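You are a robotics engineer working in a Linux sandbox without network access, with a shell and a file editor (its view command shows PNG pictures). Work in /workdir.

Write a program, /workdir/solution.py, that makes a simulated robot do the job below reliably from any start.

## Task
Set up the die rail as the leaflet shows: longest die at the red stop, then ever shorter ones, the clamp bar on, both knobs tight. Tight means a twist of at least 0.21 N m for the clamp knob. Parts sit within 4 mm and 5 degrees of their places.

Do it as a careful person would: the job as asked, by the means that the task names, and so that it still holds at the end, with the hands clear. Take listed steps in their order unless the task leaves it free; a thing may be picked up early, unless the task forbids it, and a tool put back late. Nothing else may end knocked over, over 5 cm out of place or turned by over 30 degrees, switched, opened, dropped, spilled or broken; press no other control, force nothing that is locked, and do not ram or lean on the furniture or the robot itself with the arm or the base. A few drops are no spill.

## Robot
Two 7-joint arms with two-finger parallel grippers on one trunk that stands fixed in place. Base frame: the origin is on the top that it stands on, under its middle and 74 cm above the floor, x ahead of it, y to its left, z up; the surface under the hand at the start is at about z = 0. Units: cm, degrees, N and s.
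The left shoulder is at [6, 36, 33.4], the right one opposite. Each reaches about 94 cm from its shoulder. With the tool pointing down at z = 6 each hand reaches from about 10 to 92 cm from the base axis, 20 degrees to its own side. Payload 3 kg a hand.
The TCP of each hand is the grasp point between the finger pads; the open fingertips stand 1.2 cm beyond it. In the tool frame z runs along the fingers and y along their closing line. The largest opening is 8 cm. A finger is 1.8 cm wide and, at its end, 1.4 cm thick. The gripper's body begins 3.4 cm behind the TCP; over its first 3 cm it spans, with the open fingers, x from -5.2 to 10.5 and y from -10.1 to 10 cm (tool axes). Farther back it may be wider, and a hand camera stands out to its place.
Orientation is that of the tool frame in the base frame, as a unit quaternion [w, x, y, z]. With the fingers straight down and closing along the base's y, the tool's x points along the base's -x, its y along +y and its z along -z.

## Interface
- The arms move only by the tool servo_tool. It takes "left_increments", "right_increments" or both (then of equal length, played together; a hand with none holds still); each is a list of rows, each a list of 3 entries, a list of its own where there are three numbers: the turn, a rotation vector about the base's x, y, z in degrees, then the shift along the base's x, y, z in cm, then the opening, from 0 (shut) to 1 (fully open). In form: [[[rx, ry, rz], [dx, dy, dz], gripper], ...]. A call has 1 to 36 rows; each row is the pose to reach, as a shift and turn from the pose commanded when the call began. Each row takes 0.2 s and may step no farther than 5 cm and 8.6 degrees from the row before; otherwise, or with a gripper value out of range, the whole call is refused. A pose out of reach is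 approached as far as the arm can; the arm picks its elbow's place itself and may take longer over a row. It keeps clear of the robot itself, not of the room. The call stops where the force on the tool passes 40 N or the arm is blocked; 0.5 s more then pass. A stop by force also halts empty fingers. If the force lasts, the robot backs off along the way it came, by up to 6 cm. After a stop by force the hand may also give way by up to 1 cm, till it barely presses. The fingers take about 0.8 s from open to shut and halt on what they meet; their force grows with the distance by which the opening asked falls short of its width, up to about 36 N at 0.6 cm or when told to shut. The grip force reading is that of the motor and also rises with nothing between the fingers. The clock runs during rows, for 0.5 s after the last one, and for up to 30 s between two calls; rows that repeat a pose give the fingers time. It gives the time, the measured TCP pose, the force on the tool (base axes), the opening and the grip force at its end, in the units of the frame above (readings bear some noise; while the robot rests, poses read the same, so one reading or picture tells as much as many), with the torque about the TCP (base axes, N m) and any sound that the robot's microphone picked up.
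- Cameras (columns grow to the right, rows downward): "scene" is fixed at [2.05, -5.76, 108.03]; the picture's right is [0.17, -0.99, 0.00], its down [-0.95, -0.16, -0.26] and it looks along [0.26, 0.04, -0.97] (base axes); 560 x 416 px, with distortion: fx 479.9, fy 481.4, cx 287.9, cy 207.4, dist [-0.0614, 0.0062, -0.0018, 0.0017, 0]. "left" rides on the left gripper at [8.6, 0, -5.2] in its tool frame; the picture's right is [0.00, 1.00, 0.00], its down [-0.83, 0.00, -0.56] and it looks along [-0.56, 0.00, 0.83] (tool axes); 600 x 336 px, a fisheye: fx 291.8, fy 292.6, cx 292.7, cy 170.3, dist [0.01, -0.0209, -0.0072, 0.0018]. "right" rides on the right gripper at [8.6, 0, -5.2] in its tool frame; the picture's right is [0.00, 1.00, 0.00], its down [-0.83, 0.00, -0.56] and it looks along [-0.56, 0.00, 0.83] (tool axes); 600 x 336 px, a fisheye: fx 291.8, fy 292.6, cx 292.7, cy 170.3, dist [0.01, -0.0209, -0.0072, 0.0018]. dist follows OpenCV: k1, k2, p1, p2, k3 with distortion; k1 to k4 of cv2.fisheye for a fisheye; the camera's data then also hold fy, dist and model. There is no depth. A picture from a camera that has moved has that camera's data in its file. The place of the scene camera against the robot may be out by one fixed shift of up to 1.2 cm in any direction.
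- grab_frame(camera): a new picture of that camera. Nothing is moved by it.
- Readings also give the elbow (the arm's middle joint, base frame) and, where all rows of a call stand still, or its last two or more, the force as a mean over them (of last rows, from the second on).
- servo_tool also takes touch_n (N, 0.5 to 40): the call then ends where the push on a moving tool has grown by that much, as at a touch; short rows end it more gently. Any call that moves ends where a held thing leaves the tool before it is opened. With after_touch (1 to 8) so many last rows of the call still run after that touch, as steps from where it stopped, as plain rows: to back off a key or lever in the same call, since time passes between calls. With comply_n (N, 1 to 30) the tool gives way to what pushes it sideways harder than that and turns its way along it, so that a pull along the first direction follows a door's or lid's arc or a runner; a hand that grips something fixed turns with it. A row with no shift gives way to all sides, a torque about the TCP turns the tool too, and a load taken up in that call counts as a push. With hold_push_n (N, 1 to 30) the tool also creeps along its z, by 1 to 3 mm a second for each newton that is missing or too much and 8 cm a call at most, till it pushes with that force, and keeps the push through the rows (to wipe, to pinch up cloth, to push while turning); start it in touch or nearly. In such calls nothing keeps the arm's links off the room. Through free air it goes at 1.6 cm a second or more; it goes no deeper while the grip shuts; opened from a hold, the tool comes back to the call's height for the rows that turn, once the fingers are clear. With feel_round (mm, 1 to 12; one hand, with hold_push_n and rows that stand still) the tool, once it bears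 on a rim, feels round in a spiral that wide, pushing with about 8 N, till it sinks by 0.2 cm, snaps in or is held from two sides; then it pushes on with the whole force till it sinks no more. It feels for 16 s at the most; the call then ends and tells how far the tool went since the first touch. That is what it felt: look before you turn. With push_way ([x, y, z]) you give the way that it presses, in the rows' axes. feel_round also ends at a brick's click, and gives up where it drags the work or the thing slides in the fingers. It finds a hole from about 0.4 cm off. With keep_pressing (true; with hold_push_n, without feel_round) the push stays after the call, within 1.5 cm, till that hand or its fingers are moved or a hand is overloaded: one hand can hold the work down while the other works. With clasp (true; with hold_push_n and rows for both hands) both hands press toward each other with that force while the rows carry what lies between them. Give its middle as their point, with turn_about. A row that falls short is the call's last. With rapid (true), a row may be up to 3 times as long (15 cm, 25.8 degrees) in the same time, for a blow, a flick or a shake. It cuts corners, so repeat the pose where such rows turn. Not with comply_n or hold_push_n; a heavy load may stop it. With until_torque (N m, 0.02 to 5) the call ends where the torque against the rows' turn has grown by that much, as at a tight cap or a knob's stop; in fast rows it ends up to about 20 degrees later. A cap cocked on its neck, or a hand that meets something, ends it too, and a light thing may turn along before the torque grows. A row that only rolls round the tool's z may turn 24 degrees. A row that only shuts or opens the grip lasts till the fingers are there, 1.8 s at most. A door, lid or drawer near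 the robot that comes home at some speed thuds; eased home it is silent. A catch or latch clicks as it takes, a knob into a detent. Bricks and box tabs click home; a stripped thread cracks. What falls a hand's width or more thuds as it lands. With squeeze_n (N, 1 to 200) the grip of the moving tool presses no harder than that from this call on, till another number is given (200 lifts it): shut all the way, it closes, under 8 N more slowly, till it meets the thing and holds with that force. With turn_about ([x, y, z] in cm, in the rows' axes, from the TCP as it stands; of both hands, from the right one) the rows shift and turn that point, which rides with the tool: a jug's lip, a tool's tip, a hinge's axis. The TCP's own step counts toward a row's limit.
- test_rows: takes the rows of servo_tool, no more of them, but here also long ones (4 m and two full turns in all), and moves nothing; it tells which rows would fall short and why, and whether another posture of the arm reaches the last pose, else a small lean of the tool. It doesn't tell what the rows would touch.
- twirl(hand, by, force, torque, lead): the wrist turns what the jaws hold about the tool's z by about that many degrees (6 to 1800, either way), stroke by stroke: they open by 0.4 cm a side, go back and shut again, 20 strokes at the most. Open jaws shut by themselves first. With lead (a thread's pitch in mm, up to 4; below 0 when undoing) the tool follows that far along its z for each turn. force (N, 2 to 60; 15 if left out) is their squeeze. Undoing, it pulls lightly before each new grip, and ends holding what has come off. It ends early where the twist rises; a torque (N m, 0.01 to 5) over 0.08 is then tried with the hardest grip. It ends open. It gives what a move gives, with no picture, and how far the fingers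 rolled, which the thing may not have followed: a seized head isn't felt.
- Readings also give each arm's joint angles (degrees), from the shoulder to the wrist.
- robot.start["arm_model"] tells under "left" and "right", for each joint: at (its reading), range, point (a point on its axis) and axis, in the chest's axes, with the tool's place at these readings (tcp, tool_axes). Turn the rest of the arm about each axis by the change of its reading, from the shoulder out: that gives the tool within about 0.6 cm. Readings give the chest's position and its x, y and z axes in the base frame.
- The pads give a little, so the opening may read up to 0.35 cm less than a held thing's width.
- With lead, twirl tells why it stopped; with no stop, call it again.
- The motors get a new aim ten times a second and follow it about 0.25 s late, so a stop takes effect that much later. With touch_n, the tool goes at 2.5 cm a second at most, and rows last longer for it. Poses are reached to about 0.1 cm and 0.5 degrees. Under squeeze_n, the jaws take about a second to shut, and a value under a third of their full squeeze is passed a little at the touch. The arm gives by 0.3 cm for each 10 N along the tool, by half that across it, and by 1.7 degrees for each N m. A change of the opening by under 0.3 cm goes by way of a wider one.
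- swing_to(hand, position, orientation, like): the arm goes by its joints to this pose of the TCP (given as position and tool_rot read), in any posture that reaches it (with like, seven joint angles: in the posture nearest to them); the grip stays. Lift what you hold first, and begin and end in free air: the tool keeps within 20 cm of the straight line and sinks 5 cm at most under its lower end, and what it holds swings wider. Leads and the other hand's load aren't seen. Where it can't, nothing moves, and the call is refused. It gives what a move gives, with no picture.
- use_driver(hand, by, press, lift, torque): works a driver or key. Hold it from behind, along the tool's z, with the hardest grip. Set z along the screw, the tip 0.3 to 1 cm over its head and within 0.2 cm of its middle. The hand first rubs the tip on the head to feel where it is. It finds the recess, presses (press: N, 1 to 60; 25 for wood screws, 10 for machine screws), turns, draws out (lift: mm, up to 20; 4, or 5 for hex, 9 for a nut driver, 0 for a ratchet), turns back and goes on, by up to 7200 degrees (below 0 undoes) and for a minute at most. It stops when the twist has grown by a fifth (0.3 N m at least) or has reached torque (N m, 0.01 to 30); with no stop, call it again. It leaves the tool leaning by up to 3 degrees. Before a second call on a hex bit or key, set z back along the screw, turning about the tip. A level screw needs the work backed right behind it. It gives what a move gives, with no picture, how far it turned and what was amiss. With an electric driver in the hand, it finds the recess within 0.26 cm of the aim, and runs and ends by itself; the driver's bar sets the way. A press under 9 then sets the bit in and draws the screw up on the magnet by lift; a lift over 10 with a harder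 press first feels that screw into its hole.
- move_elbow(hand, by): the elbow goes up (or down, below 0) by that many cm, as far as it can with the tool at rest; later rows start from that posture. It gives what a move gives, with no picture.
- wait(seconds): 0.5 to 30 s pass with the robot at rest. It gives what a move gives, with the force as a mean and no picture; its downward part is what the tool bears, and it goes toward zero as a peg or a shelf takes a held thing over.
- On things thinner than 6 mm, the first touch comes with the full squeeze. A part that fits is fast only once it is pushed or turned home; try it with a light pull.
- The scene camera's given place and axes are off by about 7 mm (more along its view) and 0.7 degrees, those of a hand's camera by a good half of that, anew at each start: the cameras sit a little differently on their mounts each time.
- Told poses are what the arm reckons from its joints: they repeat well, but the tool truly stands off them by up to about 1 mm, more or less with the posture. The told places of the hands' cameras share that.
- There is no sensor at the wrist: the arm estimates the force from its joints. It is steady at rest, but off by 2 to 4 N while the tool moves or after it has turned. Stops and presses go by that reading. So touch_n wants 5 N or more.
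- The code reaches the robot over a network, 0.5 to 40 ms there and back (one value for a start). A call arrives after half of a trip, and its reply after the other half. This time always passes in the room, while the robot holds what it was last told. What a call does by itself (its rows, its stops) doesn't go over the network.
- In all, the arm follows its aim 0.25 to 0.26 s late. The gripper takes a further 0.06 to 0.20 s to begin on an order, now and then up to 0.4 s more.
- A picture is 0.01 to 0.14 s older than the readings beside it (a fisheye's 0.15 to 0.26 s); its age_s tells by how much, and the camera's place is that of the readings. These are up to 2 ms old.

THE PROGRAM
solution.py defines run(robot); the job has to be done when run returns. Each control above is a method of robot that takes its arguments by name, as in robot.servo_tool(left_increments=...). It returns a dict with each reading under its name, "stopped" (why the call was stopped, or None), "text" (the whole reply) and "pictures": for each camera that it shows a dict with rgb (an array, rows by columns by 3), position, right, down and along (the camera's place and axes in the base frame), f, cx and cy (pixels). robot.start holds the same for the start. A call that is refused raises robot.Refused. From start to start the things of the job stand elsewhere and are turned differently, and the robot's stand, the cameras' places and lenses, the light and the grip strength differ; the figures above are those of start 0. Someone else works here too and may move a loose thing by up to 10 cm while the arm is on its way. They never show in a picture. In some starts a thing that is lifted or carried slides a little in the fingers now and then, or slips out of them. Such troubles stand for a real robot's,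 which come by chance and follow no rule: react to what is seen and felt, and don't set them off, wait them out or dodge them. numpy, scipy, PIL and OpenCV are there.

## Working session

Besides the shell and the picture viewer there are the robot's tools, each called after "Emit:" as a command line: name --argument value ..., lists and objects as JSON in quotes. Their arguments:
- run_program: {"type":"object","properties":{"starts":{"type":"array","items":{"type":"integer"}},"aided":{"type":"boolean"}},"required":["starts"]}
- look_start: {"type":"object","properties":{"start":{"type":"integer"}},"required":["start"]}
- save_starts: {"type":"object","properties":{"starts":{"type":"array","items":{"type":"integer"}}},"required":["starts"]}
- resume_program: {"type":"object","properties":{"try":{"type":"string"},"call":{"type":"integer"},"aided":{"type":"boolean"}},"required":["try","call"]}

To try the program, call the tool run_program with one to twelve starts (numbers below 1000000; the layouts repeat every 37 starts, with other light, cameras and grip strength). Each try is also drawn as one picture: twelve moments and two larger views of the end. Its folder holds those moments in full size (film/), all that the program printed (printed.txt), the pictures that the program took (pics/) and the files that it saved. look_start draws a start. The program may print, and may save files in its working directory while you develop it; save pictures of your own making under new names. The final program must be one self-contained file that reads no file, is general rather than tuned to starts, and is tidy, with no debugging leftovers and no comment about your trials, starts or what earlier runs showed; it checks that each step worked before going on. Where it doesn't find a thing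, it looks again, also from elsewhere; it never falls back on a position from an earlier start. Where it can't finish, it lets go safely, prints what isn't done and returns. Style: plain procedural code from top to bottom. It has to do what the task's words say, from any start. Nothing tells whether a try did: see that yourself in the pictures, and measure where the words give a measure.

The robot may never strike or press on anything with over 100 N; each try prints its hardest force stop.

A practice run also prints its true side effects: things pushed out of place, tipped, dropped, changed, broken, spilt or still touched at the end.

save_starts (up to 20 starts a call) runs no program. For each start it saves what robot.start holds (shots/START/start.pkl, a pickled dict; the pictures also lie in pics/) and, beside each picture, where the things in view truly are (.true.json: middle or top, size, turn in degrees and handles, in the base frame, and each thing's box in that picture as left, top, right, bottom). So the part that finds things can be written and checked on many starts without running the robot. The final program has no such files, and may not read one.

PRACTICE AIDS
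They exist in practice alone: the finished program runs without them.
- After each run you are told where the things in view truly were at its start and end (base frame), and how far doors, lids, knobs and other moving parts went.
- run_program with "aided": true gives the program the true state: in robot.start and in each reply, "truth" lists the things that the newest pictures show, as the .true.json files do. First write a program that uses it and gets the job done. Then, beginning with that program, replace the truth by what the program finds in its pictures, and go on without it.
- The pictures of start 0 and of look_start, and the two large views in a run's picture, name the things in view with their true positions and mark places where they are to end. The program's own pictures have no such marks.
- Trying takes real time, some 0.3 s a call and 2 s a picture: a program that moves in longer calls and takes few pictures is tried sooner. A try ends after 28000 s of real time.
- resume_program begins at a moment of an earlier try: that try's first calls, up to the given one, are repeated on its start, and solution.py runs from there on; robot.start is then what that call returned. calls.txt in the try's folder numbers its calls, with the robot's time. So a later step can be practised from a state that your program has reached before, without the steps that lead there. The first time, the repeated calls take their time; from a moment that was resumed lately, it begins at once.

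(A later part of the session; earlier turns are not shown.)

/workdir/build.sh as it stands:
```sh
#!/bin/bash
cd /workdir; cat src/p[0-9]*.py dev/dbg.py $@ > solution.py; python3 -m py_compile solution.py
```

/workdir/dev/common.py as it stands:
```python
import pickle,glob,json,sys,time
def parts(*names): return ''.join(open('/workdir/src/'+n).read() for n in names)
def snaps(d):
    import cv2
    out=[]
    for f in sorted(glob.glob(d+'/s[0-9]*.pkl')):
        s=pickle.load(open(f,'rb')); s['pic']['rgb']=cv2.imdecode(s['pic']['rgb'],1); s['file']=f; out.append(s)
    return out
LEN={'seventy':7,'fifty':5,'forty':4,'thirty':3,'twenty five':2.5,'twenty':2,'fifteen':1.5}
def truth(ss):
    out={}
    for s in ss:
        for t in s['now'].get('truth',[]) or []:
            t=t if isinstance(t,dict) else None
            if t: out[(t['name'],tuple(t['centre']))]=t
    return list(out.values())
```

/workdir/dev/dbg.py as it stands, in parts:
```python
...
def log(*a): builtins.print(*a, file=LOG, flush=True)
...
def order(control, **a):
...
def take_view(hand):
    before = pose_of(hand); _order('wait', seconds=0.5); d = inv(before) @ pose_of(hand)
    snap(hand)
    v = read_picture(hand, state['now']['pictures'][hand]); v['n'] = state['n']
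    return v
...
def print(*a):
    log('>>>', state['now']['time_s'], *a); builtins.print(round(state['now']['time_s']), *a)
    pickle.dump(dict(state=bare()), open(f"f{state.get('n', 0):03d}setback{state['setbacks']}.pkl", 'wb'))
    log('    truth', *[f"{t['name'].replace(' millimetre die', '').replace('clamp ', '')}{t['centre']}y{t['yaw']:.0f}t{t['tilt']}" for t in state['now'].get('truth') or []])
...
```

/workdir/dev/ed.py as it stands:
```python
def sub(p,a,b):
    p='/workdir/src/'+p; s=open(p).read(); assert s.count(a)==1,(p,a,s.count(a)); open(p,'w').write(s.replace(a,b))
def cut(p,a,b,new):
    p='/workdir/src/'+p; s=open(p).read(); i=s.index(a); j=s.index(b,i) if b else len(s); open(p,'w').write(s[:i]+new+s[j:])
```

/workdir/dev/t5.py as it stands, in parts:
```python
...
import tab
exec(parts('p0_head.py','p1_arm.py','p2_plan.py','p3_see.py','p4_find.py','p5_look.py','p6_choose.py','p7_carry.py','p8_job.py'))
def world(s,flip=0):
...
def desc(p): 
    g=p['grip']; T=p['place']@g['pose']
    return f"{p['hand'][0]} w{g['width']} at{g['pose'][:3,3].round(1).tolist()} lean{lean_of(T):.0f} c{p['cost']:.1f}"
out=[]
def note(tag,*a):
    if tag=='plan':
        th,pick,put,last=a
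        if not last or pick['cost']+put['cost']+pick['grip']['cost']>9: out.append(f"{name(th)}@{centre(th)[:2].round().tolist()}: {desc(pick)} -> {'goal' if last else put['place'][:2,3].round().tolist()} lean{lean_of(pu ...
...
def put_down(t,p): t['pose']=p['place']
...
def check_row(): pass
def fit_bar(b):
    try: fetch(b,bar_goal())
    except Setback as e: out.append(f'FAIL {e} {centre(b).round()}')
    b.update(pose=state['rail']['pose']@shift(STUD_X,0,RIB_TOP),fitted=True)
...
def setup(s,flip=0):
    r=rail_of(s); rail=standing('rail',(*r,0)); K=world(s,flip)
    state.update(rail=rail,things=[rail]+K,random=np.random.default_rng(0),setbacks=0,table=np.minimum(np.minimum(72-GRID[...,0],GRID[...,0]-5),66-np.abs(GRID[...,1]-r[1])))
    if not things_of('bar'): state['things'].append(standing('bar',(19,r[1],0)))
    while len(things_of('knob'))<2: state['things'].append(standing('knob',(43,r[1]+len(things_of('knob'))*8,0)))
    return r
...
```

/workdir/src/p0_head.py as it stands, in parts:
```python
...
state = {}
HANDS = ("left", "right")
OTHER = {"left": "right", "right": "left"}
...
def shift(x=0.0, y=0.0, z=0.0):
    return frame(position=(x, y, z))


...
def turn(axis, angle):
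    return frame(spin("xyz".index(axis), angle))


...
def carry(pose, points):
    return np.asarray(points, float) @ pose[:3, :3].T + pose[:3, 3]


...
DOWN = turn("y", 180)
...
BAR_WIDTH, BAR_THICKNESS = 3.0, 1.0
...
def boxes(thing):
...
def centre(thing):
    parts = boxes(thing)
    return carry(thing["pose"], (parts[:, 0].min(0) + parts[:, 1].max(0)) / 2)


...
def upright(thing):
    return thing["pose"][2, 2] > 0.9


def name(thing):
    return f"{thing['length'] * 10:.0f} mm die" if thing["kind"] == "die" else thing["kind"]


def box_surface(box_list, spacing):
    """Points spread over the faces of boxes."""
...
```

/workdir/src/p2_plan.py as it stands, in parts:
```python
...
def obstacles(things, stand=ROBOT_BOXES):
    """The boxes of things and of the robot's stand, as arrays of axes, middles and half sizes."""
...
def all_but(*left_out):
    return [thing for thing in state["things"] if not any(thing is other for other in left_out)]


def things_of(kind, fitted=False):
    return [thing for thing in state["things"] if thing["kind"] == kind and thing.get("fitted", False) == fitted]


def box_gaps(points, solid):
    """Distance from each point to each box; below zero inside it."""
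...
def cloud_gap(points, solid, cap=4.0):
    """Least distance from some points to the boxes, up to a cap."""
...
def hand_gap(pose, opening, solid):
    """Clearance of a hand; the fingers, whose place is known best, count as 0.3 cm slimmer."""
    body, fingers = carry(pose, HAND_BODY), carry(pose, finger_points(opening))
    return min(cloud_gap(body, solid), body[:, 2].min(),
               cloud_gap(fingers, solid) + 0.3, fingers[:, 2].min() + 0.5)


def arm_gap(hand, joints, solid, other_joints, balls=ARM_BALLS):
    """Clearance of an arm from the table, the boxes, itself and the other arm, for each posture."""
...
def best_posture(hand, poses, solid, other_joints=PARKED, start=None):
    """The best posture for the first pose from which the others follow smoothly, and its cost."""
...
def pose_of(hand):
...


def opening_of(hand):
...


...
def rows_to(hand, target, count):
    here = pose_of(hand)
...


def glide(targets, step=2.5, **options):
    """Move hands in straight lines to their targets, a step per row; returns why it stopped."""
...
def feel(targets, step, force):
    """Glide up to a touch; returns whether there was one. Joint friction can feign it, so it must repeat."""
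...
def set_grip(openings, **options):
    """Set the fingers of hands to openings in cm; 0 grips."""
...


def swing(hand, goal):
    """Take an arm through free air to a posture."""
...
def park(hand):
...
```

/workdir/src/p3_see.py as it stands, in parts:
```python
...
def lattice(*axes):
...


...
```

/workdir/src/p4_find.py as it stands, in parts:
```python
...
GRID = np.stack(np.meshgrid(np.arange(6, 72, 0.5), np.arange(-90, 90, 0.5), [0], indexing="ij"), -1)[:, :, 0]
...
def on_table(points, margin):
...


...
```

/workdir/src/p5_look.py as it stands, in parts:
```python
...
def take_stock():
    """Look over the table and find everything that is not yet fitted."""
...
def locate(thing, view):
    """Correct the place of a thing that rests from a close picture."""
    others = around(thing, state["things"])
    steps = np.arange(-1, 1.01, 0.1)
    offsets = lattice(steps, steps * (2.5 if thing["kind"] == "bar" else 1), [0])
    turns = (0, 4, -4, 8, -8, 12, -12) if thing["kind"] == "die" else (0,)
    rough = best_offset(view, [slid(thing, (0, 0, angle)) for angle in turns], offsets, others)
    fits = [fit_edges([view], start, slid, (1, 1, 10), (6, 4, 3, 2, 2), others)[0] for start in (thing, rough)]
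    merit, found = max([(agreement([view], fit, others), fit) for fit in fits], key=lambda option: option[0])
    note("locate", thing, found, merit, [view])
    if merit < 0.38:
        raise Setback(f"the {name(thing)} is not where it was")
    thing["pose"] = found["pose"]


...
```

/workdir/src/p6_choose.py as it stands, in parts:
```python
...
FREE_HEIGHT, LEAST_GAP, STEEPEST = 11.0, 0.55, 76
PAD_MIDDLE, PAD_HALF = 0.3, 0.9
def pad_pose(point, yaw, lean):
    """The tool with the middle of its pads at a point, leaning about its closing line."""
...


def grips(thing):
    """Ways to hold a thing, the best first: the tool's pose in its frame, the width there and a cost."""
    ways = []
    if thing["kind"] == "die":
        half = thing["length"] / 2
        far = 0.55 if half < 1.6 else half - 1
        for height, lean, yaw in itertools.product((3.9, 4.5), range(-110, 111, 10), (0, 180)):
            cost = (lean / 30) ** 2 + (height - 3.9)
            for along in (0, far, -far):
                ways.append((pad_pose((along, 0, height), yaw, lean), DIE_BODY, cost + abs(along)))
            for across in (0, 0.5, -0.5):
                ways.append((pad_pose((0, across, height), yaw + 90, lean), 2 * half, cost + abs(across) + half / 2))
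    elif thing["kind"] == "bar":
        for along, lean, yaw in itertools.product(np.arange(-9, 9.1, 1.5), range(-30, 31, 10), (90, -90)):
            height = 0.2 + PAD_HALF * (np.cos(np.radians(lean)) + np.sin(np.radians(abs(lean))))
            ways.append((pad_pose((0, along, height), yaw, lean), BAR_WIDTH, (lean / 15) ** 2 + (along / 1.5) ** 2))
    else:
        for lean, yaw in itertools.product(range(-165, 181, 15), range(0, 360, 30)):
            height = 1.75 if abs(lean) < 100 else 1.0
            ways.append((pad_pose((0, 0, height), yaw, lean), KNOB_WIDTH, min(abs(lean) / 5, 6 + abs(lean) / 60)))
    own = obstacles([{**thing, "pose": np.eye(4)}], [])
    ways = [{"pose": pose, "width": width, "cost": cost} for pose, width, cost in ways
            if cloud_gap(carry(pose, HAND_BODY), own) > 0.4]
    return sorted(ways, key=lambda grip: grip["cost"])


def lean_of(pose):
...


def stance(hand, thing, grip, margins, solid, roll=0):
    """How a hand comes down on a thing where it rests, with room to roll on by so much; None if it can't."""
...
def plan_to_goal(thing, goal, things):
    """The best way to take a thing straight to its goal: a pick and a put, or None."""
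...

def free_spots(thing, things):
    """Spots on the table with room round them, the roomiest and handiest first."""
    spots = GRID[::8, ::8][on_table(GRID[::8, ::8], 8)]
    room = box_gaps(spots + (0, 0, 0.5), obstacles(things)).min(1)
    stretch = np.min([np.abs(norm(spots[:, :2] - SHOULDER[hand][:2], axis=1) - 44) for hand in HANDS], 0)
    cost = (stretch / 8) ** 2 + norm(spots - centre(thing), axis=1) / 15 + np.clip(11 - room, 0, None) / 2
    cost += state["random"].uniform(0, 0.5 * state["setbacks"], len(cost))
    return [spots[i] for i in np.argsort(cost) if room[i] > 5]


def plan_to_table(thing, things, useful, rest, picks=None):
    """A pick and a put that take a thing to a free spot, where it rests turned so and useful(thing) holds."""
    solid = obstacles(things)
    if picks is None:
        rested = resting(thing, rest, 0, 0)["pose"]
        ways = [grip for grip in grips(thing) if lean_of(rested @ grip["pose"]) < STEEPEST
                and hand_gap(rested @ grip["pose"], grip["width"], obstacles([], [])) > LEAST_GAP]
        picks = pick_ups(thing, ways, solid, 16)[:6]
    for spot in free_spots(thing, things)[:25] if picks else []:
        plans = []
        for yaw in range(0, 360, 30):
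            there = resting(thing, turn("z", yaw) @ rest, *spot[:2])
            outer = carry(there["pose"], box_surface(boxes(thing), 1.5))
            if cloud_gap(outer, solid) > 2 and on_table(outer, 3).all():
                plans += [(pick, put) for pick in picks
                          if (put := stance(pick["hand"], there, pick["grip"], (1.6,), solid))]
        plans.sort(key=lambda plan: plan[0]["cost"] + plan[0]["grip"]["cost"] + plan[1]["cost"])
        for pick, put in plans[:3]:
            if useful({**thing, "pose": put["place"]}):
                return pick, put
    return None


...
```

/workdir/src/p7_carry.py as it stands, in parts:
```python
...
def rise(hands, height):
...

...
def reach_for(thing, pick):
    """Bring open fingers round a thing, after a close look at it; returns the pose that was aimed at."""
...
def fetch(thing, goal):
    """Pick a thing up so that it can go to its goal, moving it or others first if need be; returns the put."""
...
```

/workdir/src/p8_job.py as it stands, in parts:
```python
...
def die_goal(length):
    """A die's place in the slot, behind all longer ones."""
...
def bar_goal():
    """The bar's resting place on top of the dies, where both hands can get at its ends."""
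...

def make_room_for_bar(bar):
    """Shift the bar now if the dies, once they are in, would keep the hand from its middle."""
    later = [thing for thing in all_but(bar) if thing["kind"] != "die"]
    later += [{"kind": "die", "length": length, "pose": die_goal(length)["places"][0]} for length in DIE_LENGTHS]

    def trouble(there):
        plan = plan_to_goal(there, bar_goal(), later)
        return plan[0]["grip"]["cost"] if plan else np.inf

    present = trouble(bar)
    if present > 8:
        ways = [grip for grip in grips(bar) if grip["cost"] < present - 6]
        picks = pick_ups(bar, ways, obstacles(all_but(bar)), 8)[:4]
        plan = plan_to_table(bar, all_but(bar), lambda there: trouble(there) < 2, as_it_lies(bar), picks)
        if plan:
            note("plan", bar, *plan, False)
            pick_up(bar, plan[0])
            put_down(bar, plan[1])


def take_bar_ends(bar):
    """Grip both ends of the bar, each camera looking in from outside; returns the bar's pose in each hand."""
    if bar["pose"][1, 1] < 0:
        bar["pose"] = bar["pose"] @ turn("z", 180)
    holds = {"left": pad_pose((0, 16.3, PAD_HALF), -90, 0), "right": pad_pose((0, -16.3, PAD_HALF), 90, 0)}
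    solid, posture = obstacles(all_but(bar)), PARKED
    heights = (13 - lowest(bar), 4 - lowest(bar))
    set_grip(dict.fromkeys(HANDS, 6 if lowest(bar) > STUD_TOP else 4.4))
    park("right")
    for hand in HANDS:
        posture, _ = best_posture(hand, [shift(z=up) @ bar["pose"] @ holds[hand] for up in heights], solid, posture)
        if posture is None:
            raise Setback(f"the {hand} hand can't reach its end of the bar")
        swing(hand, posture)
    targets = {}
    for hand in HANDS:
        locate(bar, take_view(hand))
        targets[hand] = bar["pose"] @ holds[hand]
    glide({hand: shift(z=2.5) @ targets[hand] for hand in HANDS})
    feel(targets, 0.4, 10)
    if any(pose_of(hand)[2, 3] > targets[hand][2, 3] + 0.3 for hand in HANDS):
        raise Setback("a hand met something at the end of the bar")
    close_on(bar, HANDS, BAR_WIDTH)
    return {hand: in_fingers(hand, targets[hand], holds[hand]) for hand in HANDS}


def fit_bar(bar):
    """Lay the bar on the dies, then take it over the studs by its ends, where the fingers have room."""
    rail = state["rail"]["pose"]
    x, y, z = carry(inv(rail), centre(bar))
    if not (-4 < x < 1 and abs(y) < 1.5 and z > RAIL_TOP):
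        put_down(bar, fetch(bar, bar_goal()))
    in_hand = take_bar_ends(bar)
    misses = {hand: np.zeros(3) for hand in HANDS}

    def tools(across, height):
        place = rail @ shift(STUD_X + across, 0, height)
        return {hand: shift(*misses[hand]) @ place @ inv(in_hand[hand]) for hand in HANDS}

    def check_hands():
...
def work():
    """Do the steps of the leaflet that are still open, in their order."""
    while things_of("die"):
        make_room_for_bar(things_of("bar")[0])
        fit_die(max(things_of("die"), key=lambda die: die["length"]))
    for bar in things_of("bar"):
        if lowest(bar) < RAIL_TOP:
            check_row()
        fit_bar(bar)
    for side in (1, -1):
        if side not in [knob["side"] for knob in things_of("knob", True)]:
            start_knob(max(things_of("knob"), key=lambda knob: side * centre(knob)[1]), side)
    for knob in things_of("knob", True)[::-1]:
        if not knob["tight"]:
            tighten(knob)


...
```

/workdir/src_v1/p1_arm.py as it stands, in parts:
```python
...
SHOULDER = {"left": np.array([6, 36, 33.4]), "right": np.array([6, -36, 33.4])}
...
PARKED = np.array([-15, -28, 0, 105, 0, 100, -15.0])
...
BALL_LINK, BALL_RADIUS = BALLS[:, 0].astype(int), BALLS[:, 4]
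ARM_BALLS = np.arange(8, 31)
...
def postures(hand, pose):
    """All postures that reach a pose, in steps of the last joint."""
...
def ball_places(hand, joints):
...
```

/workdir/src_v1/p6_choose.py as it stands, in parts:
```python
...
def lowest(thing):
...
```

```bash
cd /workdir/dev && cat > t13.py <<'E'
from t5 import *
import collections
for s,L in ((20,3.0),(22,None),(32,2.0)):
  for flip in (0,180):
    r=setup(s,flip)
    for d in things_of('die'):
        if upright(d) or (L and d['length']!=L): continue
        solid=obstacles(all_but(d))
        print(s,flip,r,name(d),centre(d).round(1),'x',d['pose'][:3,0].round(2),'z',d['pose'][:3,2].round(2),[(name(t),centre(t).round().tolist()) for t in all_but(d) if norm(centre(t)-centre(d))<20])
        C=collections.Counter(); t0=time.time(); ok=[]
        for g in grips(d):
            pose=d['pose']@g['pose']
            if lean_of(pose)>STEEPEST or abs(pose[2,1])>0.3: C['steep']+=1; continue
            if min(hand_gap(pose,g['width']+1.3,solid),hand_gap(pose,g['width'],solid))<LEAST_GAP: C['gap']+=1; continue
            for h in HANDS:
                if not len(postures(h,pose)): C['noik'+h]+=1
                elif (p:=stance(h,d,g,(2.6,1.3),solid)): C['ok'+h]+=1; ok.append(desc(p))
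                else: C['coll'+h]+=1
        print('    ',dict(C),round(time.time()-t0,1),ok[:4])
E
python3 t13.py
```

```text
20 0 (34, -2) 30 mm die [ 21.7 -35.5   1.3] x [ 0.21 -0.98  0.  ] z [-0.96 -0.2  -0.21] [('50 mm die', [40.0, -28.0, 4.0]), ('25 mm die', [14.0, -22.0, 3.0]), ('15 mm die', [22.0, -25.0, 3.0]), ('holder', [39.0, -30.0, 1.0])]
     {'steep': 444, 'gap': 88, 'collleft': 20, 'collright': 10, 'noikright': 10} 0.3 []
20 180 (34, -2) 30 mm die [ 21.7 -35.5   1.3] x [-0.21  0.98  0.  ] z [ 0.96  0.2  -0.21] [('50 mm die', [40.0, -28.0, 4.0]), ('25 mm die', [14.0, -22.0, 3.0]), ('15 mm die', [22.0, -25.0, 3.0]), ('holder', [39.0, -30.0, 1.0])]
     {'steep': 444, 'gap': 108} 0.2 []
22 0 (29, -3) 30 mm die [ 21.5 -27.2   1.3] x [-0.81  0.59  0.  ] z [ 0.57  0.79 -0.21] [('50 mm die', [33.0, -30.0, 3.0]), ('25 mm die', [23.0, -20.0, 3.0])]
     {'steep': 444, 'gap': 108} 0.2 []
22 0 (29, -3) 20 mm die [42.9 51.7  1.3] x [ 0.54 -0.84  0.  ] z [-0.82 -0.53 -0.21] [('70 mm die', [44.0, 36.0, 4.0]), ('holder', [44.0, 35.0, 1.0])]
     {'steep': 444, 'gap': 88, 'okleft': 20, 'noikright': 20} 0.3 ['l w2.0 at[0.0, 0.8, 4.0] lean32 c6.5', 'l w2.0 at[0.0, 0.8, 4.0] lean32 c6.1', 'l w2.0 at[0.0, 0.8, 4.0] lean22 c5.1', 'l w2.0 at[0.0, 0.8, 4.0] lean22 c5.0']
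22 180 (29, -3) 30 mm die [ 21.5 -27.2   1.3] x [ 0.81 -0.59  0.  ] z [-0.57 -0.79 -0.21] [('50 mm die', [33.0, -30.0, 3.0]), ('25 mm die', [23.0, -20.0, 3.0])]
     {'steep': 444, 'gap': 86, 'collleft': 19, 'collright': 9, 'noikright': 10, 'okleft': 3, 'okright': 3} 0.4 ['l w3.0 at[0.0, 0.3, 3.8] lean2 c5.1', 'r w3.0 at[0.0, 0.3, 3.8] lean2 c14.6', 'l w3.0 at[0.0, 0.8, 3.8] lean2 c3.4', 'r w3.0 at[0.0, 0.8, 3.8] lean2 c13.1']
22 180 (29, -3) 20 mm die [42.9 51.7  1.3] x [-0.54  0.84  0.  ] z [ 0.82  0.53 -0.21] [('70 mm die', [44.0, 36.0, 4.0]), ('holder', [44.0, 35.0, 1.0])]
     {'steep': 444, 'gap': 84, 'okleft': 24, 'noikright': 24} 0.3 ['l w2.0 at[0.0, 0.8, 4.0] lean42 c1.7', 'l w2.0 at[0.0, 0.8, 4.6] lean42 c2.2', 'l w2.0 at[0.0, 0.8, 4.0] lean32 c1.6', 'l w2.0 at[0.0, 0.8, 4.0] lean32 c1.8']
32 0 (34, 1) 20 mm die [19.  29.9  1. ] x [ 0.  0. -1.] z [0.74 0.67 0.  ] [('40 mm die', [20.0, 24.0, 1.0])]
     {'steep': 432, 'gap': 94, 'okleft': 1, 'noikright': 2, 'collleft': 25, 'collright': 24} 0.4 ['l w1.6 at[-0.7, 0.0, 4.7] lean50 c7.1']
32 180 (34, 1) 20 mm die [19.  29.9  1. ] x [-0. -0. -1.] z [-0.74 -0.67  0.  ] [('40 mm die', [20.0, 24.0, 1.0])]
     {'steep': 432, 'gap': 120} 0.2 []
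```

```bash
cd /workdir/dev && grep -v '^   \.' ../runs/010_start20/log.txt | head -30; cat > t13.py <<'E'
from t5 import *
import collections
for s,L in ((20,3.0),):
  for flip in (0,180):
    r=setup(s,flip)
    for d in things_of('die'):
        if upright(d) or (L and d['length']!=L): continue
        solid=obstacles([t for t in all_but(d) if t['kind']!='die'])
        for g in grips(d):
            pose=d['pose']@g['pose']
            if lean_of(pose)>STEEPEST or abs(pose[2,1])>0.3: continue
            if min(hand_gap(pose,g['width']+1.3,solid),hand_gap(pose,g['width'],solid))<LEAST_GAP: continue
            o=[]
            for h in HANDS:
                J=postures(h,pose); J2=postures(h,shift(z=11)@pose)
                if len(J):
                    pl=ball_places(h,J); some=pl[:,ARM_BALLS]
                    room=(np.minimum(box_gaps(some,solid).min(2),some[...,2])-BALL_RADIUS[ARM_BALLS]).min(1)
                    G=arm_gap(h,J,solid,PARKED)
                    o.append((h[0],len(J),len(J2),round(room.max(),1),round(G.max(),1),round(arm_gap(h,J2,solid,PARKED).max(),1) if len(J2) else None,round(best_posture(h,[shift(z=11)@pose,pose],solid)[1],1)))
            if abs(g['pose'][1,3])<0.5 or 1: print(flip,g['width'],g['pose'][:3,3].round(1),'tz',pose[:3,2].round(2),'tx',pose[:3,0].round(1),str(o).replace('np.float64',''))
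E
python3 t13.py | awk 'NR%2==0' | cut -c1-200
```

```text
STOCK {'left': [-0.03, 0.03, -0.2, -0.3, -0.13, 0.03], 'right': [0.13, -0.22, 0.2, 0.01, -0.01, 0.18]}
   rail   [32.77  0.07  2.8 ] -0.1 
   leaflet   [65.86  4.32 13.15] -3.0 
   bar   [21.07  1.9   0.5 ] 13.4 
   knob   [45.92 14.98  1.2 ] 51.1 
   knob   [43.42 -5.92  1.2 ] 7.2 
   holder   [34.93 33.6   1.1 ] 0.0 
   holder   [ 38.72 -30.24   1.1 ] -26.3 
   69 mm die foot  [22.22 28.74  2.6 ] 81.2 
   49 mm die foot holder [ 39.79 -28.07   3.6 ] 63.7 
   39 mm die foot  [43.3  20.94  2.6 ] -1.1 
   30 mm die side  [ 21.64 -35.45   1.34] 99.0 
   23 mm die foot  [ 13.29 -21.41   2.6 ] 32.3 
   13 mm die foot  [ 21.46 -25.09   2.6 ] 163.4 
   13 mm die foot  [43.71 44.78  2.6 ] 79.3 
real 136 cpu 17 robot 65.6
0 3.0 [0.  0.8 4.6] tz [ 0.66  0.14 -0.74] tx [0.7 0.2 0.7] [('l', 28, 36, (5.9), (-8.8), (-8.9), inf), ('r', 8, 0, (2.5), (-8.3), None, inf)]
0 3.0 [0.  0.8 4.6] tz [ 0.52  0.11 -0.85] tx [0.8 0.2 0.5] [('l', 29, 38, (8.1), (-8.6), (-8.7), inf)]
0 3.0 [0.  0.8 4. ] tz [ 0.37  0.08 -0.93] tx [-0.9 -0.2 -0.4] [('l', 26, 28, (0.0), (-6.4), (-7.7), inf)]
0 3.0 [0.  0.8 4.6] tz [ 0.37  0.08 -0.93] tx [-0.9 -0.2 -0.4] [('l', 24, 27, (-0.5), (-6.8), (-7.8), inf)]
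0 3.0 [0.  0.8 3.9] tz [ 0.21  0.04 -0.98] tx [-1.  -0.2 -0.2] [('l', 28, 31, (6.4), (-5.5), (-7.2), inf)]
0 3.0 [0.  0.8 4.5] tz [ 0.21  0.04 -0.98] tx [-1.  -0.2 -0.2] [('l', 25, 31, (5.8), (-6.0), (-7.6), inf)]
0 3.0 [0.  0.3 3.8] tz [ 0.04  0.01 -1.  ] tx [-1.  -0.2 -0. ] [('l', 29, 33, (10.8), (-4.2), (-4.0), inf), ('r', 21, 0, (10.8), (-4.2), None, inf)]
0 3.0 [0.  0.8 3.8] tz [ 0.04  0.01 -1.  ] tx [-1.  -0.2 -0. ] [('l', 29, 33, (11.3), (-4.0), (-4.2), inf), ('r', 16, 0, (11.3), (-4.0), None, inf)]
0 3.0 [0.  0.8 4.4] tz [ 0.04  0.01 -1.  ] tx [-1.  -0.2 -0. ] [('l', 30, 34, (11.2), (-4.5), (-4.7), inf), ('r', 10, 0, (11.2), (-4.5), None, inf)]
0 3.0 [0.  0.8 3.8] tz [-0.13 -0.03 -0.99] tx [-1.  -0.2  0.1] [('l', 33, 36, (11.2), (-2.7), (-2.1), inf), ('r', 33, 12, (11.2), (-2.7), (-2.1), inf)]
0 3.0 [0.  0.8 4.4] tz [-0.13 -0.03 -0.99] tx [-1.  -0.2  0.1] [('l', 35, 36, (11.1), (-3.2), (-2.5), inf), ('r', 30, 14, (11.1), (-3.2), (-2.5), inf)]
180 3.0 [0.  0.8 4.6] tz [-0.66 -0.14 -0.74] tx [-0.7 -0.2  0.7] [('l', 27, 33, (5.3), (5.3), (6.6), (0.2)), ('r', 68, 80, (5.3), (5.3), (6.6), (1.6))]
180 3.0 [0.  0.8 4.6] tz [-0.52 -0.11 -0.85] tx [-0.8 -0.2  0.5] [('l', 30, 36, (7.1), (4.4), (4.7), (0.2)), ('r', 66, 44, (7.1), (4.4), (3.8), inf)]
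180 3.0 [0.  0.8 4.6] tz [-0.37 -0.08 -0.93] tx [-0.9 -0.2  0.4] [('l', 33, 35, (8.5), (2.6), (3.0), (0.9)), ('r', 32, 0, (8.5), (2.6), None, inf)]
180 3.0 [0.  0.8 3.9] tz [-0.21 -0.04 -0.98] tx [ 1.   0.2 -0.2] [('l', 32, 37, (10.0), (4.4), (3.2), (1.7)), ('r', 73, 0, (10.0), (4.4), None, inf)]
180 3.0 [0.  0.8 4.5] tz [-0.21 -0.04 -0.98] tx [ 1.   0.2 -0.2] [('l', 32, 37, (9.7), (4.9), (3.8), (1.3)), ('r', 73, 0, (9.7), (4.9), None, inf)]
180 3.0 [0.  0.3 3.8] tz [-0.04 -0.01 -1.  ] tx [ 1.   0.2 -0. ] [('l', 33, 35, (10.8), (2.9), (0.0), inf), ('r', 52, 50, (10.8), (2.9), (1.3), inf)]
180 3.0 [0.  0.8 3.8] tz [-0.04 -0.01 -1.  ] tx [ 1.   0.2 -0. ] [('l', 33, 35, (11.2), (3.1), (0.1), inf), ('r', 50, 44, (11.2), (3.1), (1.6), inf)]
180 3.0 [0.  0.8 4.4] tz [-0.04 -0.01 -1.  ] tx [ 1.   0.2 -0. ] [('l', 33, 35, (10.8), (3.6), (0.7), inf), ('r', 53, 44, (10.8), (3.6), (1.7), inf)]
180 3.0 [0.  0.8 3.8] tz [ 0.13  0.03 -0.99] tx [1.  0.2 0.1] [('l', 32, 35, (11.2), (1.9), (-2.8), inf), ('r', 41, 0, (11.2), (1.5), None, inf)]
180 3.0 [0.  0.8 4.4] tz [ 0.13  0.03 -0.99] tx [1.  0.2 0.1] [('l', 32, 35, (11.1), (2.4), (-2.2), inf), ('r', 48, 12, (11.1), (2.2), (3.0), (13.1))]
```

```bash
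cd /workdir/dev && cat > e5.py <<'E'

def bar_truth():
    log('BAR', [(t['centre'], t['yaw'], t['tilt']) for t in state['now'].get('truth') or [] if t['name'].endswith('bar')])
def finish():
    take_stock()
    bar = things_of('bar')[0]; solid = obstacles(all_but(bar))
    opts = [(best_posture(h, [shift(z=10) @ P, P], solid), h, P) for h in HANDS for yaw in (0, 180) for P in [bar['pose'] @ shift(0, 0, 2.2) @ turn('z', yaw) @ DOWN] if hand_gap(P, 0, solid) > 0.3]
    (post, c), h, P = min(opts, key=lambda o: o[0][1]); log(h, c, P.round(2))
    park(OTHER[h]); set_grip({h: 0}); swing(h, post); take_view(h); bar_truth()
    glide({h: shift(z=1.5) @ P}); feel({h: shift(z=-0.4) @ P}, 0.2, 6)
    for push in (6, 15):
        order('servo_tool', **{h + '_increments': rows_to(h, shift(-2) @ pose_of(h), 12)}, hold_push_n=push)
        take_view(h); bar_truth()
    rise([h], 10); take_view(h); bar_truth()
    # finger profile against the rail's far side
    rail = state['rail']['pose']
    for along in (0, 6, -6, 10, -10):
        opts = [(best_posture(hh, [shift(z=10) @ P, P], obstacles(state['things'])), hh, P) for hh in HANDS for yaw in (90, -90) for P in [rail @ shift(2.24 + 3.2, along, 1.5) @ turn('z', yaw) @ DOWN] if hand_gap(P, 0, obstacles(state['things'])) > 0.5]
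        if opts: break
    (post, c), h, P = min(opts, key=lambda o: o[0][1]); log(h, c, P.round(2))
    park(OTHER[h]); set_grip({h: 0}); swing(h, post)
    for z in (3.9, 3.4, 2.9, 2.4, 1.9, 1.45):
        Q = shift(z=z - 1.5) @ P
        glide({h: Q}); feel({h: shift(-2.5) @ Q}, 0.08, 6)
        log('PROFILE', 'depth', round(3 - (pose_of(h)[2, 3] - 1.2), 2), 'thick', round((inv(rail) @ pose_of(h))[0, 3] - 2.24, 2), opening_of(h))
        glide({h: Q})
    rise([h], 10)
E
cd .. && ./build.sh dev/e5.py
```

```text
(no output)
```

Emit:
run_program --starts '[23]' --aided true

```text
start 23: the program ran to its end; ended at 187 s after 104 calls; force stops 0; side effects: none; picture: runs/017_start23/film.png
truly, at the start (base frame, cm): seventy millimetre die middle [17.3, 16.8, 2.6], turned -104.0 degrees; fifty millimetre die middle [51.6, -29.2, 2.6], turned 104.0 degrees; forty millimetre die middle [51.1, 30.5, 1.3], turned 170.0 degrees; thirty millimetre die middle [46.6, -36.8, 2.6], turned -126.0 degrees; twenty five millimetre die middle [24.7, -23.0, 2.6], turned -40.0 degrees; twenty millimetre die middle [19.0, 37.9, 2.6], turned 154.0 degrees; fifteen millimetre die middle [28.3, -35.0, 2.6], turned -12.0 degrees; clamp bar middle [26.1, 1.2, 0.5], turned -89.0 degrees; clamp knob middle [48.1, -2.2, 1.2], turned 116.0 degrees; clamp knob middle [47.8, -10.1, 1.2], turned -173.0 degrees; die leaflet middle [65.9, -1.1, 13.3], turned -95.0 degrees; die holder middle [41.9, 32.4, 1.1], turned -68.0 degrees; die holder middle [35.0, -33.5, 1.1], turned -90.0 degrees
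truly, at the end (base frame, cm): seventy millimetre die middle [17.3, 16.8, 2.6], turned -104.0 degrees; fifty millimetre die middle [51.6, -29.2, 2.6], turned 104.0 degrees; forty millimetre die middle [51.1, 30.5, 1.3], turned 170.0 degrees; thirty millimetre die middle [46.6, -36.8, 2.6], turned -126.0 degrees; twenty five millimetre die middle [24.7, -23.0, 2.6], turned -40.0 degrees; twenty millimetre die middle [19.0, 37.9, 2.6], turned 154.0 degrees; fifteen millimetre die middle [28.3, -35.0, 2.6], turned -12.0 degrees; clamp bar middle [22.2, 1.4, 0.5], turned -86.0 degrees; clamp knob middle [48.1, -2.2, 1.2], turned 116.0 degrees; clamp knob middle [47.8, -10.1, 1.2], turned -173.0 degrees; die leaflet middle [65.9, -1.1, 13.3], turned -95.0 degrees; die holder middle [41.9, 32.4, 1.1], turned -68.0 degrees; die holder middle [35.0, -33.5, 1.1], turned -90.0 degrees
```

```bash
cd /workdir && grep -v '^   \.' runs/017_start23/log.txt; grep -A3 -B3 hold_push runs/017_start23/log.txt | cut -c1-260
```

```text
STOCK {'left': [0.2, 0.12, 0.35, -0.14, 0.18, 0.17], 'right': [0.2, -0.17, 0.34, -0.52, -0.25, 0.15]}
   rail 1.0  [32.82 -0.05  2.8 ] -0.2 
   leaflet 0.87  [64.46 -1.27 13.15] -5.3 
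   bar 1.0  [26.09  1.24  0.5 ] -179.4 
   knob 1.0  [47.98 -2.31  1.2 ] 0.0 
   knob 1.0  [ 47.7  -10.17   1.2 ] -0.0 
   holder 1.0  [ 34.9  -33.58   1.1 ] -0.1 
   holder 1.0  [41.91 32.26  1.1 ] 22.2 
   70 mm die 1.0  [17.34 16.85  2.6 ] 76.2 
   50 mm die 1.0  [ 51.46 -29.26   2.6 ] -76.0 
   40 mm die -0.21  [50.99 30.51  1.34] 170.1 
   30 mm die 1.0  [ 46.53 -36.91   2.6 ] 53.9 
   25 mm die 1.0  [ 24.66 -22.99   2.6 ] 139.9 
   20 mm die 1.0  [19.02 37.86  2.6 ] 153.8 
   15 mm die 1.0  [ 28.23 -35.03   2.6 ] 169.6 
right 0.13019352278191257 [[ 1.000e+00  1.000e-02 -0.000e+00  2.609e+01]
 [ 1.000e-02 -1.000e+00 -0.000e+00  1.240e+00]
 [-0.000e+00  0.000e+00 -1.000e+00  2.200e+00]
 [ 0.000e+00  0.000e+00  0.000e+00  1.000e+00]]
BAR [([26.1, 1.2, 0.5], -89.0, 0)]
BAR [([24.3, 1.4, 0.5], -89.0, 0)]
BAR [([22.3, 1.4, 0.5], -86.0, 0)]
BAR [([22.2, 1.4, 0.5], -86.0, 0)]
right 0.07381203096446026 [[-0.   -1.    0.   39.36]
 [-1.    0.    0.   -0.08]
 [-0.    0.   -1.    1.5 ]
 [ 0.    0.    0.    1.  ]]
PROFILE depth 0.32 thick 1.36 0.0
PROFILE depth 0.85 thick 1.36 0.0
PROFILE depth 1.32 thick 1.38 0.0
PROFILE depth 1.75 thick 1.38 0.0
PROFILE depth 2.24 thick 1.75 0.0
PROFILE depth 2.75 thick 2.02 0.0
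real 193 cpu 27 robot 187.1
   . servo_tool 114.9  r [26.12, 1.2, 3.62] F[2.5, -0.9, -0.9] M[0.46, 0.31, -0.33] w0.0 J[48, 20, 10, 150, -18, 11, -105] 
   . servo_tool 117.4 {'touch_n': 6} r [26.08, 1.27, 2.2] F[0.8, 0.4, 1.8] M[-0.1, 0.04, -0.07] w0.0 J[49, 23, 8, 149, -20, 10, -104] stopped in row 10 (right hand): the force on the tool change
   . servo_tool 118.5 {'touch_n': 6} r [26.09, 1.3, 2.19] F[-0.1, 1.0, 1.2] M[-0.1, 0.05, 0.0] w0.0 J[48, 23, 9, 148, -20, 10, -105] stopped in row 3 (right hand): TOUCH
   . servo_tool 121.4 {'hold_push_n': 6} r [24.28, 1.41, 2.2] F[4.0, -0.3, 6.1] M[0.04, 0.14, -0.14] w0.0 J[51, 22, 8, 150, -21, 9, -102] 
BAR [([24.3, 1.4, 0.5], -89.0, 0)]
   . servo_tool 125.4 {'hold_push_n': 15} r [22.24, 1.44, 2.21] F[1.9, -0.1, 14.4] M[-0.16, 0.09, -0.04] w0.0 J[54, 22, 8, 151, -21, 8, -99] 
BAR [([22.3, 1.4, 0.5], -86.0, 0)]
   . servo_tool 128.0  r [22.06, 1.26, 11.57] F[-1.0, 0.4, -2.1] M[-0.15, -0.07, 0.01] w0.0 J[42, 3, 24, 155, -2, 23, -113] 
BAR [([22.2, 1.4, 0.5], -86.0, 0)]
```

```bash
cd /workdir/dev && cat > /tmp/e.py <<'E'
from ed import *
cut('p6_choose.py','def free_spots','def plan_to_table','''def free_spots(thing, things):
    """Spots on the table with room round them: in turns near the thing and handy for both arms."""
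    spots = GRID[::6, ::6][on_table(GRID[::6, ::6], 8)]
    room = box_gaps(spots + (0, 0, 0.5), obstacles(things)).min(1)
    spots, room = spots[room > 5], room[room > 5]
    stretch = np.array([((norm(spots[:, :2] - SHOULDER[hand][:2], axis=1) - 46) / 8) ** 2 for hand in HANDS])
    costs = np.array([stretch.min(0) + norm(spots - centre(thing), axis=1) / 15, stretch.max(0) / 4])
    costs += np.clip(11 - room, 0, None) / 2 + state["random"].uniform(0, 0.5 * state["setbacks"], len(spots))
    found = []
    while len(found) < 12 and np.isfinite(costs).any():
        found.append(spots[costs[len(found) % 2].argmin()])
        costs[:, norm(spots - found[-1], axis=1) < 6] = np.inf
    return found


''')
sub('p6_choose.py','free_spots(thing, things)[:25] if','free_spots(thing, things) if')
sub('p6_choose.py','''                ways.append((pad_pose((0, across, height), yaw + 90, lean), 2 * half, cost + abs(across) + half / 2))
''','''                ways.append((pad_pose((0, across, height), yaw + 90, lean), 2 * half, cost + abs(across) + half / 2))
        for lean, yaw in itertools.product(range(-165, 181, 15), (90, -90)):
            ways.append((pad_pose((0, 0, 2.3), yaw, lean), 2 * half, 18 + abs(lean) / 90))
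''')
cut('p8_job.py','def make_room_for_bar','def take_bar_ends','''def make_room_for_bar(bar):
    """Slide the bar with the fingertips if the hand has no room to grip it near its middle."""
    solid = obstacles(all_but(bar))

    def trouble(offset):
        plan = plan_to_goal({**bar, "pose": shift(*offset) @ bar["pose"]}, bar_goal(), all_but(bar))
        return plan[0]["grip"]["cost"] + plan[0]["cost"] + norm(offset) / 4 if plan else np.inf

    best = (trouble((0, 0, 0)) - 6, None)
    if best[0] < 2 or lowest(bar) > 0.1:
        return
    outer = carry(bar["pose"], box_surface(boxes(bar), 1))
    for offset in lattice((-8, -5, -3, 3, 5, 8), (0, -5, 5), [0]) @ bar["pose"][:3, :3].T:
        gaps = [cloud_gap(outer + share * offset, solid) for share in np.linspace(0, 1, 8)]
        if min(gaps) < min(gaps[0] - 0.2, 1.5) or not on_table(outer + offset, 3).all():
            continue
        cost = trouble(offset)
        for yaw, hand in itertools.product(range(0, 360, 90), HANDS) if cost < best[0] else ():
            touch = bar["pose"] @ pad_pose((0, 0, BAR_THICKNESS + PAD_HALF), yaw, 0)
            poses = [shift(z=FREE_HEIGHT) @ touch, touch, shift(*offset) @ touch]
            posture, more = best_posture(hand, poses, solid)
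            if cost + more < best[0] and min(hand_gap(pose, 0, solid) for pose in poses) > LEAST_GAP:
                best = (cost + more, (hand, posture, inv(bar["pose"]) @ touch, offset))
    if best[1]:
        hand, posture, touch, offset = best[1]
        note("slide", hand, offset.round(1))
        target = reach_for(bar, {"hand": hand, "posture": posture, "opening": 0, "grip": {"pose": touch}})
        rows = rows_to(hand, shift(*offset) @ target, int(norm(offset) * 4))
        order("servo_tool", **{hand + "_increments": rows}, hold_push_n=7)
        bar["pose"] = shift(*(pose_of(hand) - target)[:2, 3]) @ bar["pose"]
        rise_clear([hand])


''')
sub('p8_job.py','''        put_down(bar, fetch(bar, bar_goal()))''','''        make_room_for_bar(bar)
        put_down(bar, fetch(bar, bar_goal()))''')
sub('p8_job.py','''        make_room_for_bar(things_of("bar")[0])
''','')
sub('p5_look.py','''if thing["kind"] == "die" else (0,)''','''if thing["kind"] != "knob" else (0,)''')
E
python3 /tmp/e.py && python3 - <<'E'
s=open('/workdir/dev/t5.py').read()
s=s.replace('''def fit_bar(b):
    try: fetch(b,bar_goal())''','''def reach_for(t,p): state['T']=t['pose']@p['grip']['pose']; return state['T']
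def rows_to(h,T,n): state['T']=T
def order(*a,**k): pass
def pose_of(h): return state['T']
def rise_clear(h): pass
def fit_bar(b):
    try: make_room_for_bar(b); fetch(b,bar_goal())''').replace('''    if tag=='plan':''','''    if tag=='slide': out.append(f"slide {centre(things_of('bar')[0]).round()} {a}")
    if tag=='plan':''')
open('/workdir/dev/t5.py','w').write(s)
E
export OMP_NUM_THREADS=1 OPENBLAS_NUM_THREADS=1
(timeout 560 python3 t5.py "range(0,37)" 0 > /tmp/t5a.txt 2>&1 &); timeout 560 python3 t5.py "range(0,37)" 180 > /tmp/t5b.txt 2>&1; sleep 5; cat /tmp/t5b.txt | cut -c1-170
```

```text
0 (34, -1) 23s
     50 mm die@[19.0, -34.0]: l w5.0 at[0.0, 0.6, 4.2] lean30 c1.9 -> [46.0, -26.0] lean30 c0.1
     FAIL no way to take hold of the 25 mm die [ 26. -22.   1.]
     FAIL no way to take hold of the 20 mm die [21. 45.  1.]
     bar@[15.0, -2.0]: l w3.0 at[0.0, 7.6, 1.5] lean10 c2.7 -> goal lean10 c0.8
1 (34, 0) 13s
     20 mm die@[21.0, 38.0]: r w2.0 at[-0.0, 0.4, 4.2] lean30 c1.1 -> [50.0, 38.0] lean30 c0.1
2 (34, -1) 12s
     bar@[23.0, -5.0]: l w3.0 at[-0.0, 0.0, 1.4] lean0 c2.2 -> [18.0, -6.0] lean0 c2.3
     30 mm die@[41.0, -37.0]: r w1.6 at[0.1, -0.0, 4.2] lean10 c0.0 -> [50.0, -46.0] lean10 c0.0
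     50 mm die@[43.0, -26.0]: r w5.0 at[0.0, 0.8, 4.6] lean32 c2.3 -> [50.0, -34.0] lean70 c1.5
3 (34, 2) 22s
     FAIL no way to take hold of the bar [26. -4.  0.]
4 (34, 0) 13s
     70 mm die@[18.0, 24.0]: r w7.0 at[-0.0, -0.1, 4.2] lean20 c0.2 -> [50.0, 34.0] lean20 c0.1
     15 mm die@[21.0, -30.0]: l w1.5 at[-0.0, -0.1, 4.2] lean20 c0.4 -> [50.0, -30.0] lean20 c0.1
5 (34, -21) 296s
     bar@[24.0, -18.0]: l w3.0 at[-0.0, 0.0, 1.4] lean0 c2.2 -> [18.0, -14.0] lean0 c2.2
     FAIL no way to take hold of the 15 mm die [ 19. -53.   3.]
6 (34, 4) 10s
     20 mm die@[53.0, 45.0]: l w1.6 at[-0.8, 0.0, 4.0] lean20 c1.8 -> [46.0, 54.0] lean70 c2.3
     15 mm die@[22.0, -29.0]: l w1.5 at[-0.0, -0.2, 4.2] lean30 c0.2 -> [50.0, -38.0] lean30 c0.1
7 (34, 2) 8s
8 (29, 4) 9s
     bar@[12.0, 2.0]: r w3.0 at[-0.0, -9.0, 1.4] lean0 c3.7 -> goal lean0 c0.8
9 (34, 5) 8s
     bar@[24.0, 9.0]: r w3.0 at[-0.0, -0.1, 1.5] lean10 c2.4 -> [18.0, 6.0] lean10 c2.2
10 (34, 1) 10s
     30 mm die@[16.0, -45.0]: r w3.0 at[0.0, 0.3, 4.0] lean60 c0.7 -> [46.0, -54.0] lean60 c0.0
11 (34, 0) 16s
     30 mm die@[18.0, -50.0]: r w3.0 at[-0.0, -0.2, 4.1] lean40 c1.8 -> [46.0, -54.0] lean40 c0.0
     20 mm die@[23.0, 39.0]: l w1.6 at[0.7, 0.0, 4.2] lean30 c6.6 -> goal lean30 c2.5
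12 (34, 0) 11s
     70 mm die@[23.0, 32.0]: r w7.0 at[-0.0, -0.2, 4.2] lean30 c0.2 -> [50.0, 38.0] lean30 c0.2
13 (34, 10) 10s
     70 mm die@[33.0, 44.0]: l w7.0 at[0.0, 0.8, 4.0] lean32 c6.3 -> [38.0, 66.0] lean70 c2.4
14 (34, 9) 12s
     20 mm die@[35.0, 64.0]: l w1.6 at[-0.7, 0.0, 4.1] lean50 c2.6 -> [50.0, 54.0] lean40 c0.0
15 (34, -4) 16s
     FAIL no way to take hold of the 50 mm die [ 24. -33.   1.]
     20 mm die@[29.0, 47.0]: l w1.6 at[-0.8, 0.0, 4.6] lean20 c11.0 -> [46.0, 50.0] lean70 c0.0
     bar@[15.0, -7.0]: l w3.0 at[-0.0, -4.6, 1.5] lean10 c2.8 -> goal lean10 c0.8
16 (34, 2) 10s
     bar@[15.0, -4.0]: l w3.0 at[0.0, 7.6, 1.5] lean10 c2.8 -> goal lean10 c0.8
17 (34, 4) 7s
     70 mm die@[40.0, 35.0]: l w7.0 at[0.0, 0.8, 4.6] lean32 c2.3 -> [50.0, 42.0] lean70 c0.0
     40 mm die@[46.0, 18.0]: l w4.0 at[-0.0, -0.1, 4.2] lean10 c0.0 -> [50.0, 42.0] lean10 c0.0
18 (34, -1) 21s
     FAIL no way to take hold of the bar [25.  8.  0.]Traceback (most recent call last):
  File "/tmp/e.py", line 1, in <module>
    from ed import *
ModuleNotFoundError: No module named 'ed'
```

```bash
pkill -f t5.py; cd /workdir/dev && PYTHONPATH=/workdir/dev python3 /tmp/e.py && python3 - <<'E'
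s=open('/workdir/dev/t5.py').read()
s=s.replace('''def fit_bar(b):
    try: fetch(b,bar_goal())''','''def reach_for(t,p): state['T']=t['pose']@p['grip']['pose']; return state['T']
def rows_to(h,T,n): state['T']=T
def order(*a,**k): pass
def pose_of(h): return state['T']
def rise_clear(h): pass
def fit_bar(b):
    try: make_room_for_bar(b); fetch(b,bar_goal())''').replace('''    if tag=='plan':''','''    if tag=='slide': out.append(f"slide {centre(things_of('bar')[0]).round()} {a}")
    if tag=='plan':''')
open('/workdir/dev/t5.py','w').write(s)
E
export OMP_NUM_THREADS=1 OPENBLAS_NUM_THREADS=1
timeout 300 python3 t5.py "[3,5,18,23,26,2,8]" 0 2>&1 | cut -c1-170 &
cat > t13.py <<'E'
from t5 import *
import collections
for s,L,flip in ((0,2.5,180),(0,2.0,180),(15,5.0,180),(20,3.0,0)):
    r=setup(s,flip)
    for d in things_of('die'):
        if d['length']>L: d.update(pose=die_goal(d['length'])['places'][0],fitted=True)
    for d in things_of('die'):
        if upright(d) or (L and d['length']!=L): continue
        solid=obstacles([t for t in all_but(d) if t['kind']!='die' or t.get('fitted')])
        print(s,flip,r,name(d),centre(d).round(1),'x',d['pose'][:3,0].round(2),'z',d['pose'][:3,2].round(2),[(name(t),centre(t).round().tolist()) for t in all_but(d) if norm(centre(t)-centre(d))<20])
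        C=collections.Counter(); t0=time.time(); ok=[]
        for g in grips(d):
            pose=d['pose']@g['pose']
            if lean_of(pose)>STEEPEST or abs(pose[2,1])>0.3: C['steep']+=1; continue
            if min(hand_gap(pose,g['width']+1.3,solid),hand_gap(pose,g['width'],solid))<LEAST_GAP: C['gap']+=1; continue
            for h in HANDS:
                if not len(postures(h,pose)): C['noik'+h]+=1
                elif (p:=stance(h,d,g,(2.6,1.3),solid)): C['ok'+h]+=1; ok.append(desc(p))
                else: C['coll'+h]+=1
        print('    ',dict(C),round(time.time()-t0,1),ok[:4])
E
python3 t13.py; wait; grep -h 'die side\|die end' ../runs/010_start0/log.txt ../runs/010_start15/log.txt
```

```text
0 180 (34, -1) 25 mm die [ 26.3 -21.9   1.3] x [ 0. -0. -1.] z [ 0.92 -0.39  0.  ] [('30 mm die', [34.0, -6.0, 4.0]), ('holder', [35.0, -34.0, 1.0])]
     {'steep': 480, 'gap': 120} 0.2 []
0 180 (34, -1) 20 mm die [21.2 44.7  1. ] x [-0. -0. -1.] z [-1.   -0.02  0.  ] [('holder', [35.0, 34.0, 1.0])]
     {'steep': 480, 'gap': 90, 'collleft': 24, 'noikright': 30, 'noikleft': 6} 0.2 []
15 180 (34, -4) 50 mm die [ 23.8 -33.1   1.3] x [ 0.98 -0.21  0.  ] z [-0.2  -0.96 -0.21] [('25 mm die', [25.0, -26.0, 3.0]), ('15 mm die', [26.0, -38.0, 3.0]), ('holder', [35.0, -38.0, 1.0])]
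     {'steep': 404, 'gap': 96, 'noikleft': 11, 'collright': 31, 'collleft': 18, 'okleft': 3, 'okright': 1} 0.4 ['l w5.0 at[-0.0, 0.3, 2.2] lean18 c3.9', 'r w5.0 at[-0.0, 0.3, 2.2] lean18 c16.7', 'l w5.0 at[0.0, 0.3, 2.2] lean18 c4.0', 'l w5.0 at[0.0, 0.2, 2.1] lean33 c4.4']
20 0 (34, -2) 30 mm die [ 21.7 -35.5   1.3] x [ 0.21 -0.98  0.  ] z [-0.96 -0.2  -0.21] [('25 mm die', [14.0, -22.0, 3.0]), ('15 mm die', [22.0, -25.0, 3.0]), ('holder', [39.0, -30.0, 1.0])]
     {'steep': 472, 'gap': 95, 'collleft': 30, 'collright': 17, 'noikright': 15, 'okleft': 3, 'okright': 1} 0.4 ['l w3.0 at[-0.0, 0.3, 2.2] lean18 c4.0', 'l w3.0 at[0.0, 0.2, 2.1] lean33 c2.8', 'l w3.0 at[0.0, 0.2, 2.0] lean48 c2.5', 'r w3.0 at[0.0, 0.2, 2.0] lean48 c3.6']
3 (34, 2) 12s
     slide [26. -4.  0.] ('left', array([-5.,  0.,  0.]))
5 (34, -21) 16s
     15 mm die@[19.0, -53.0]: r w1.6 at[-0.7, 0.0, 4.2] lean20 c3.8 -> [33.0, 9.0] lean20 c0.1
     slide [ 24. -18.   0.] ('left', array([-3. , -0.4,  0. ]))
18 (34, -1) 13s
     slide [25.  8.  0.] ('right', array([-3.,  0.,  0.]))
23 (34, 0) 17s
     40 mm die@[51.0, 30.0]: l w4.0 at[0.0, 0.8, 4.6] lean32 c2.5 -> [54.0, 39.0] lean70 c0.0
     20 mm die@[19.0, 38.0]: r w1.6 at[-0.7, 0.0, 4.2] lean30 c2.3 -> goal lean30 c6.0
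     slide [26.  1.  0.] ('right', array([-5. , -0.1,  0. ]))
26 (34, -21) 10s
     50 mm die@[17.0, -47.0]: r w1.6 at[-1.6, 0.0, 4.2] lean30 c11.1 -> goal lean30 c5.7
     20 mm die@[25.0, 24.0]: l w1.6 at[-0.5, -0.0, 4.2] lean10 c8.9 -> goal lean10 c1.7
     15 mm die@[43.0, -63.0]: r w1.6 at[0.0, -0.0, 4.2] lean0 c0.1 -> [33.0, 9.0] lean0 c0.1
2 (34, -1) 20s
     50 mm die@[43.0, -26.0]: r w5.0 at[0.0, 0.8, 3.9] lean12 c2.9 -> [51.0, -39.0] lean12 c0.9
     50 mm die@[54.0, -39.0]: r w5.0 at[0.0, 0.8, 4.6] lean32 c2.3 -> [54.0, -39.0] lean70 c0.0
     slide [23. -5.  0.] ('left', array([-3. ,  0.1,  0. ]))
8 (29, 4) 13s
     slide [12.  2.  0.] ('left', array([4.3, 5.6, 0. ]))
   25 mm die end  [ 26.29 -22.04   1.25] 145.8 
   20 mm die end  [21.05 44.89  1.  ] 4.7 
   50 mm die side  [ 23.79 -33.28   1.34] 77.1 
   20 mm die end  [29.32 46.52  1.  ] 119.8 
```

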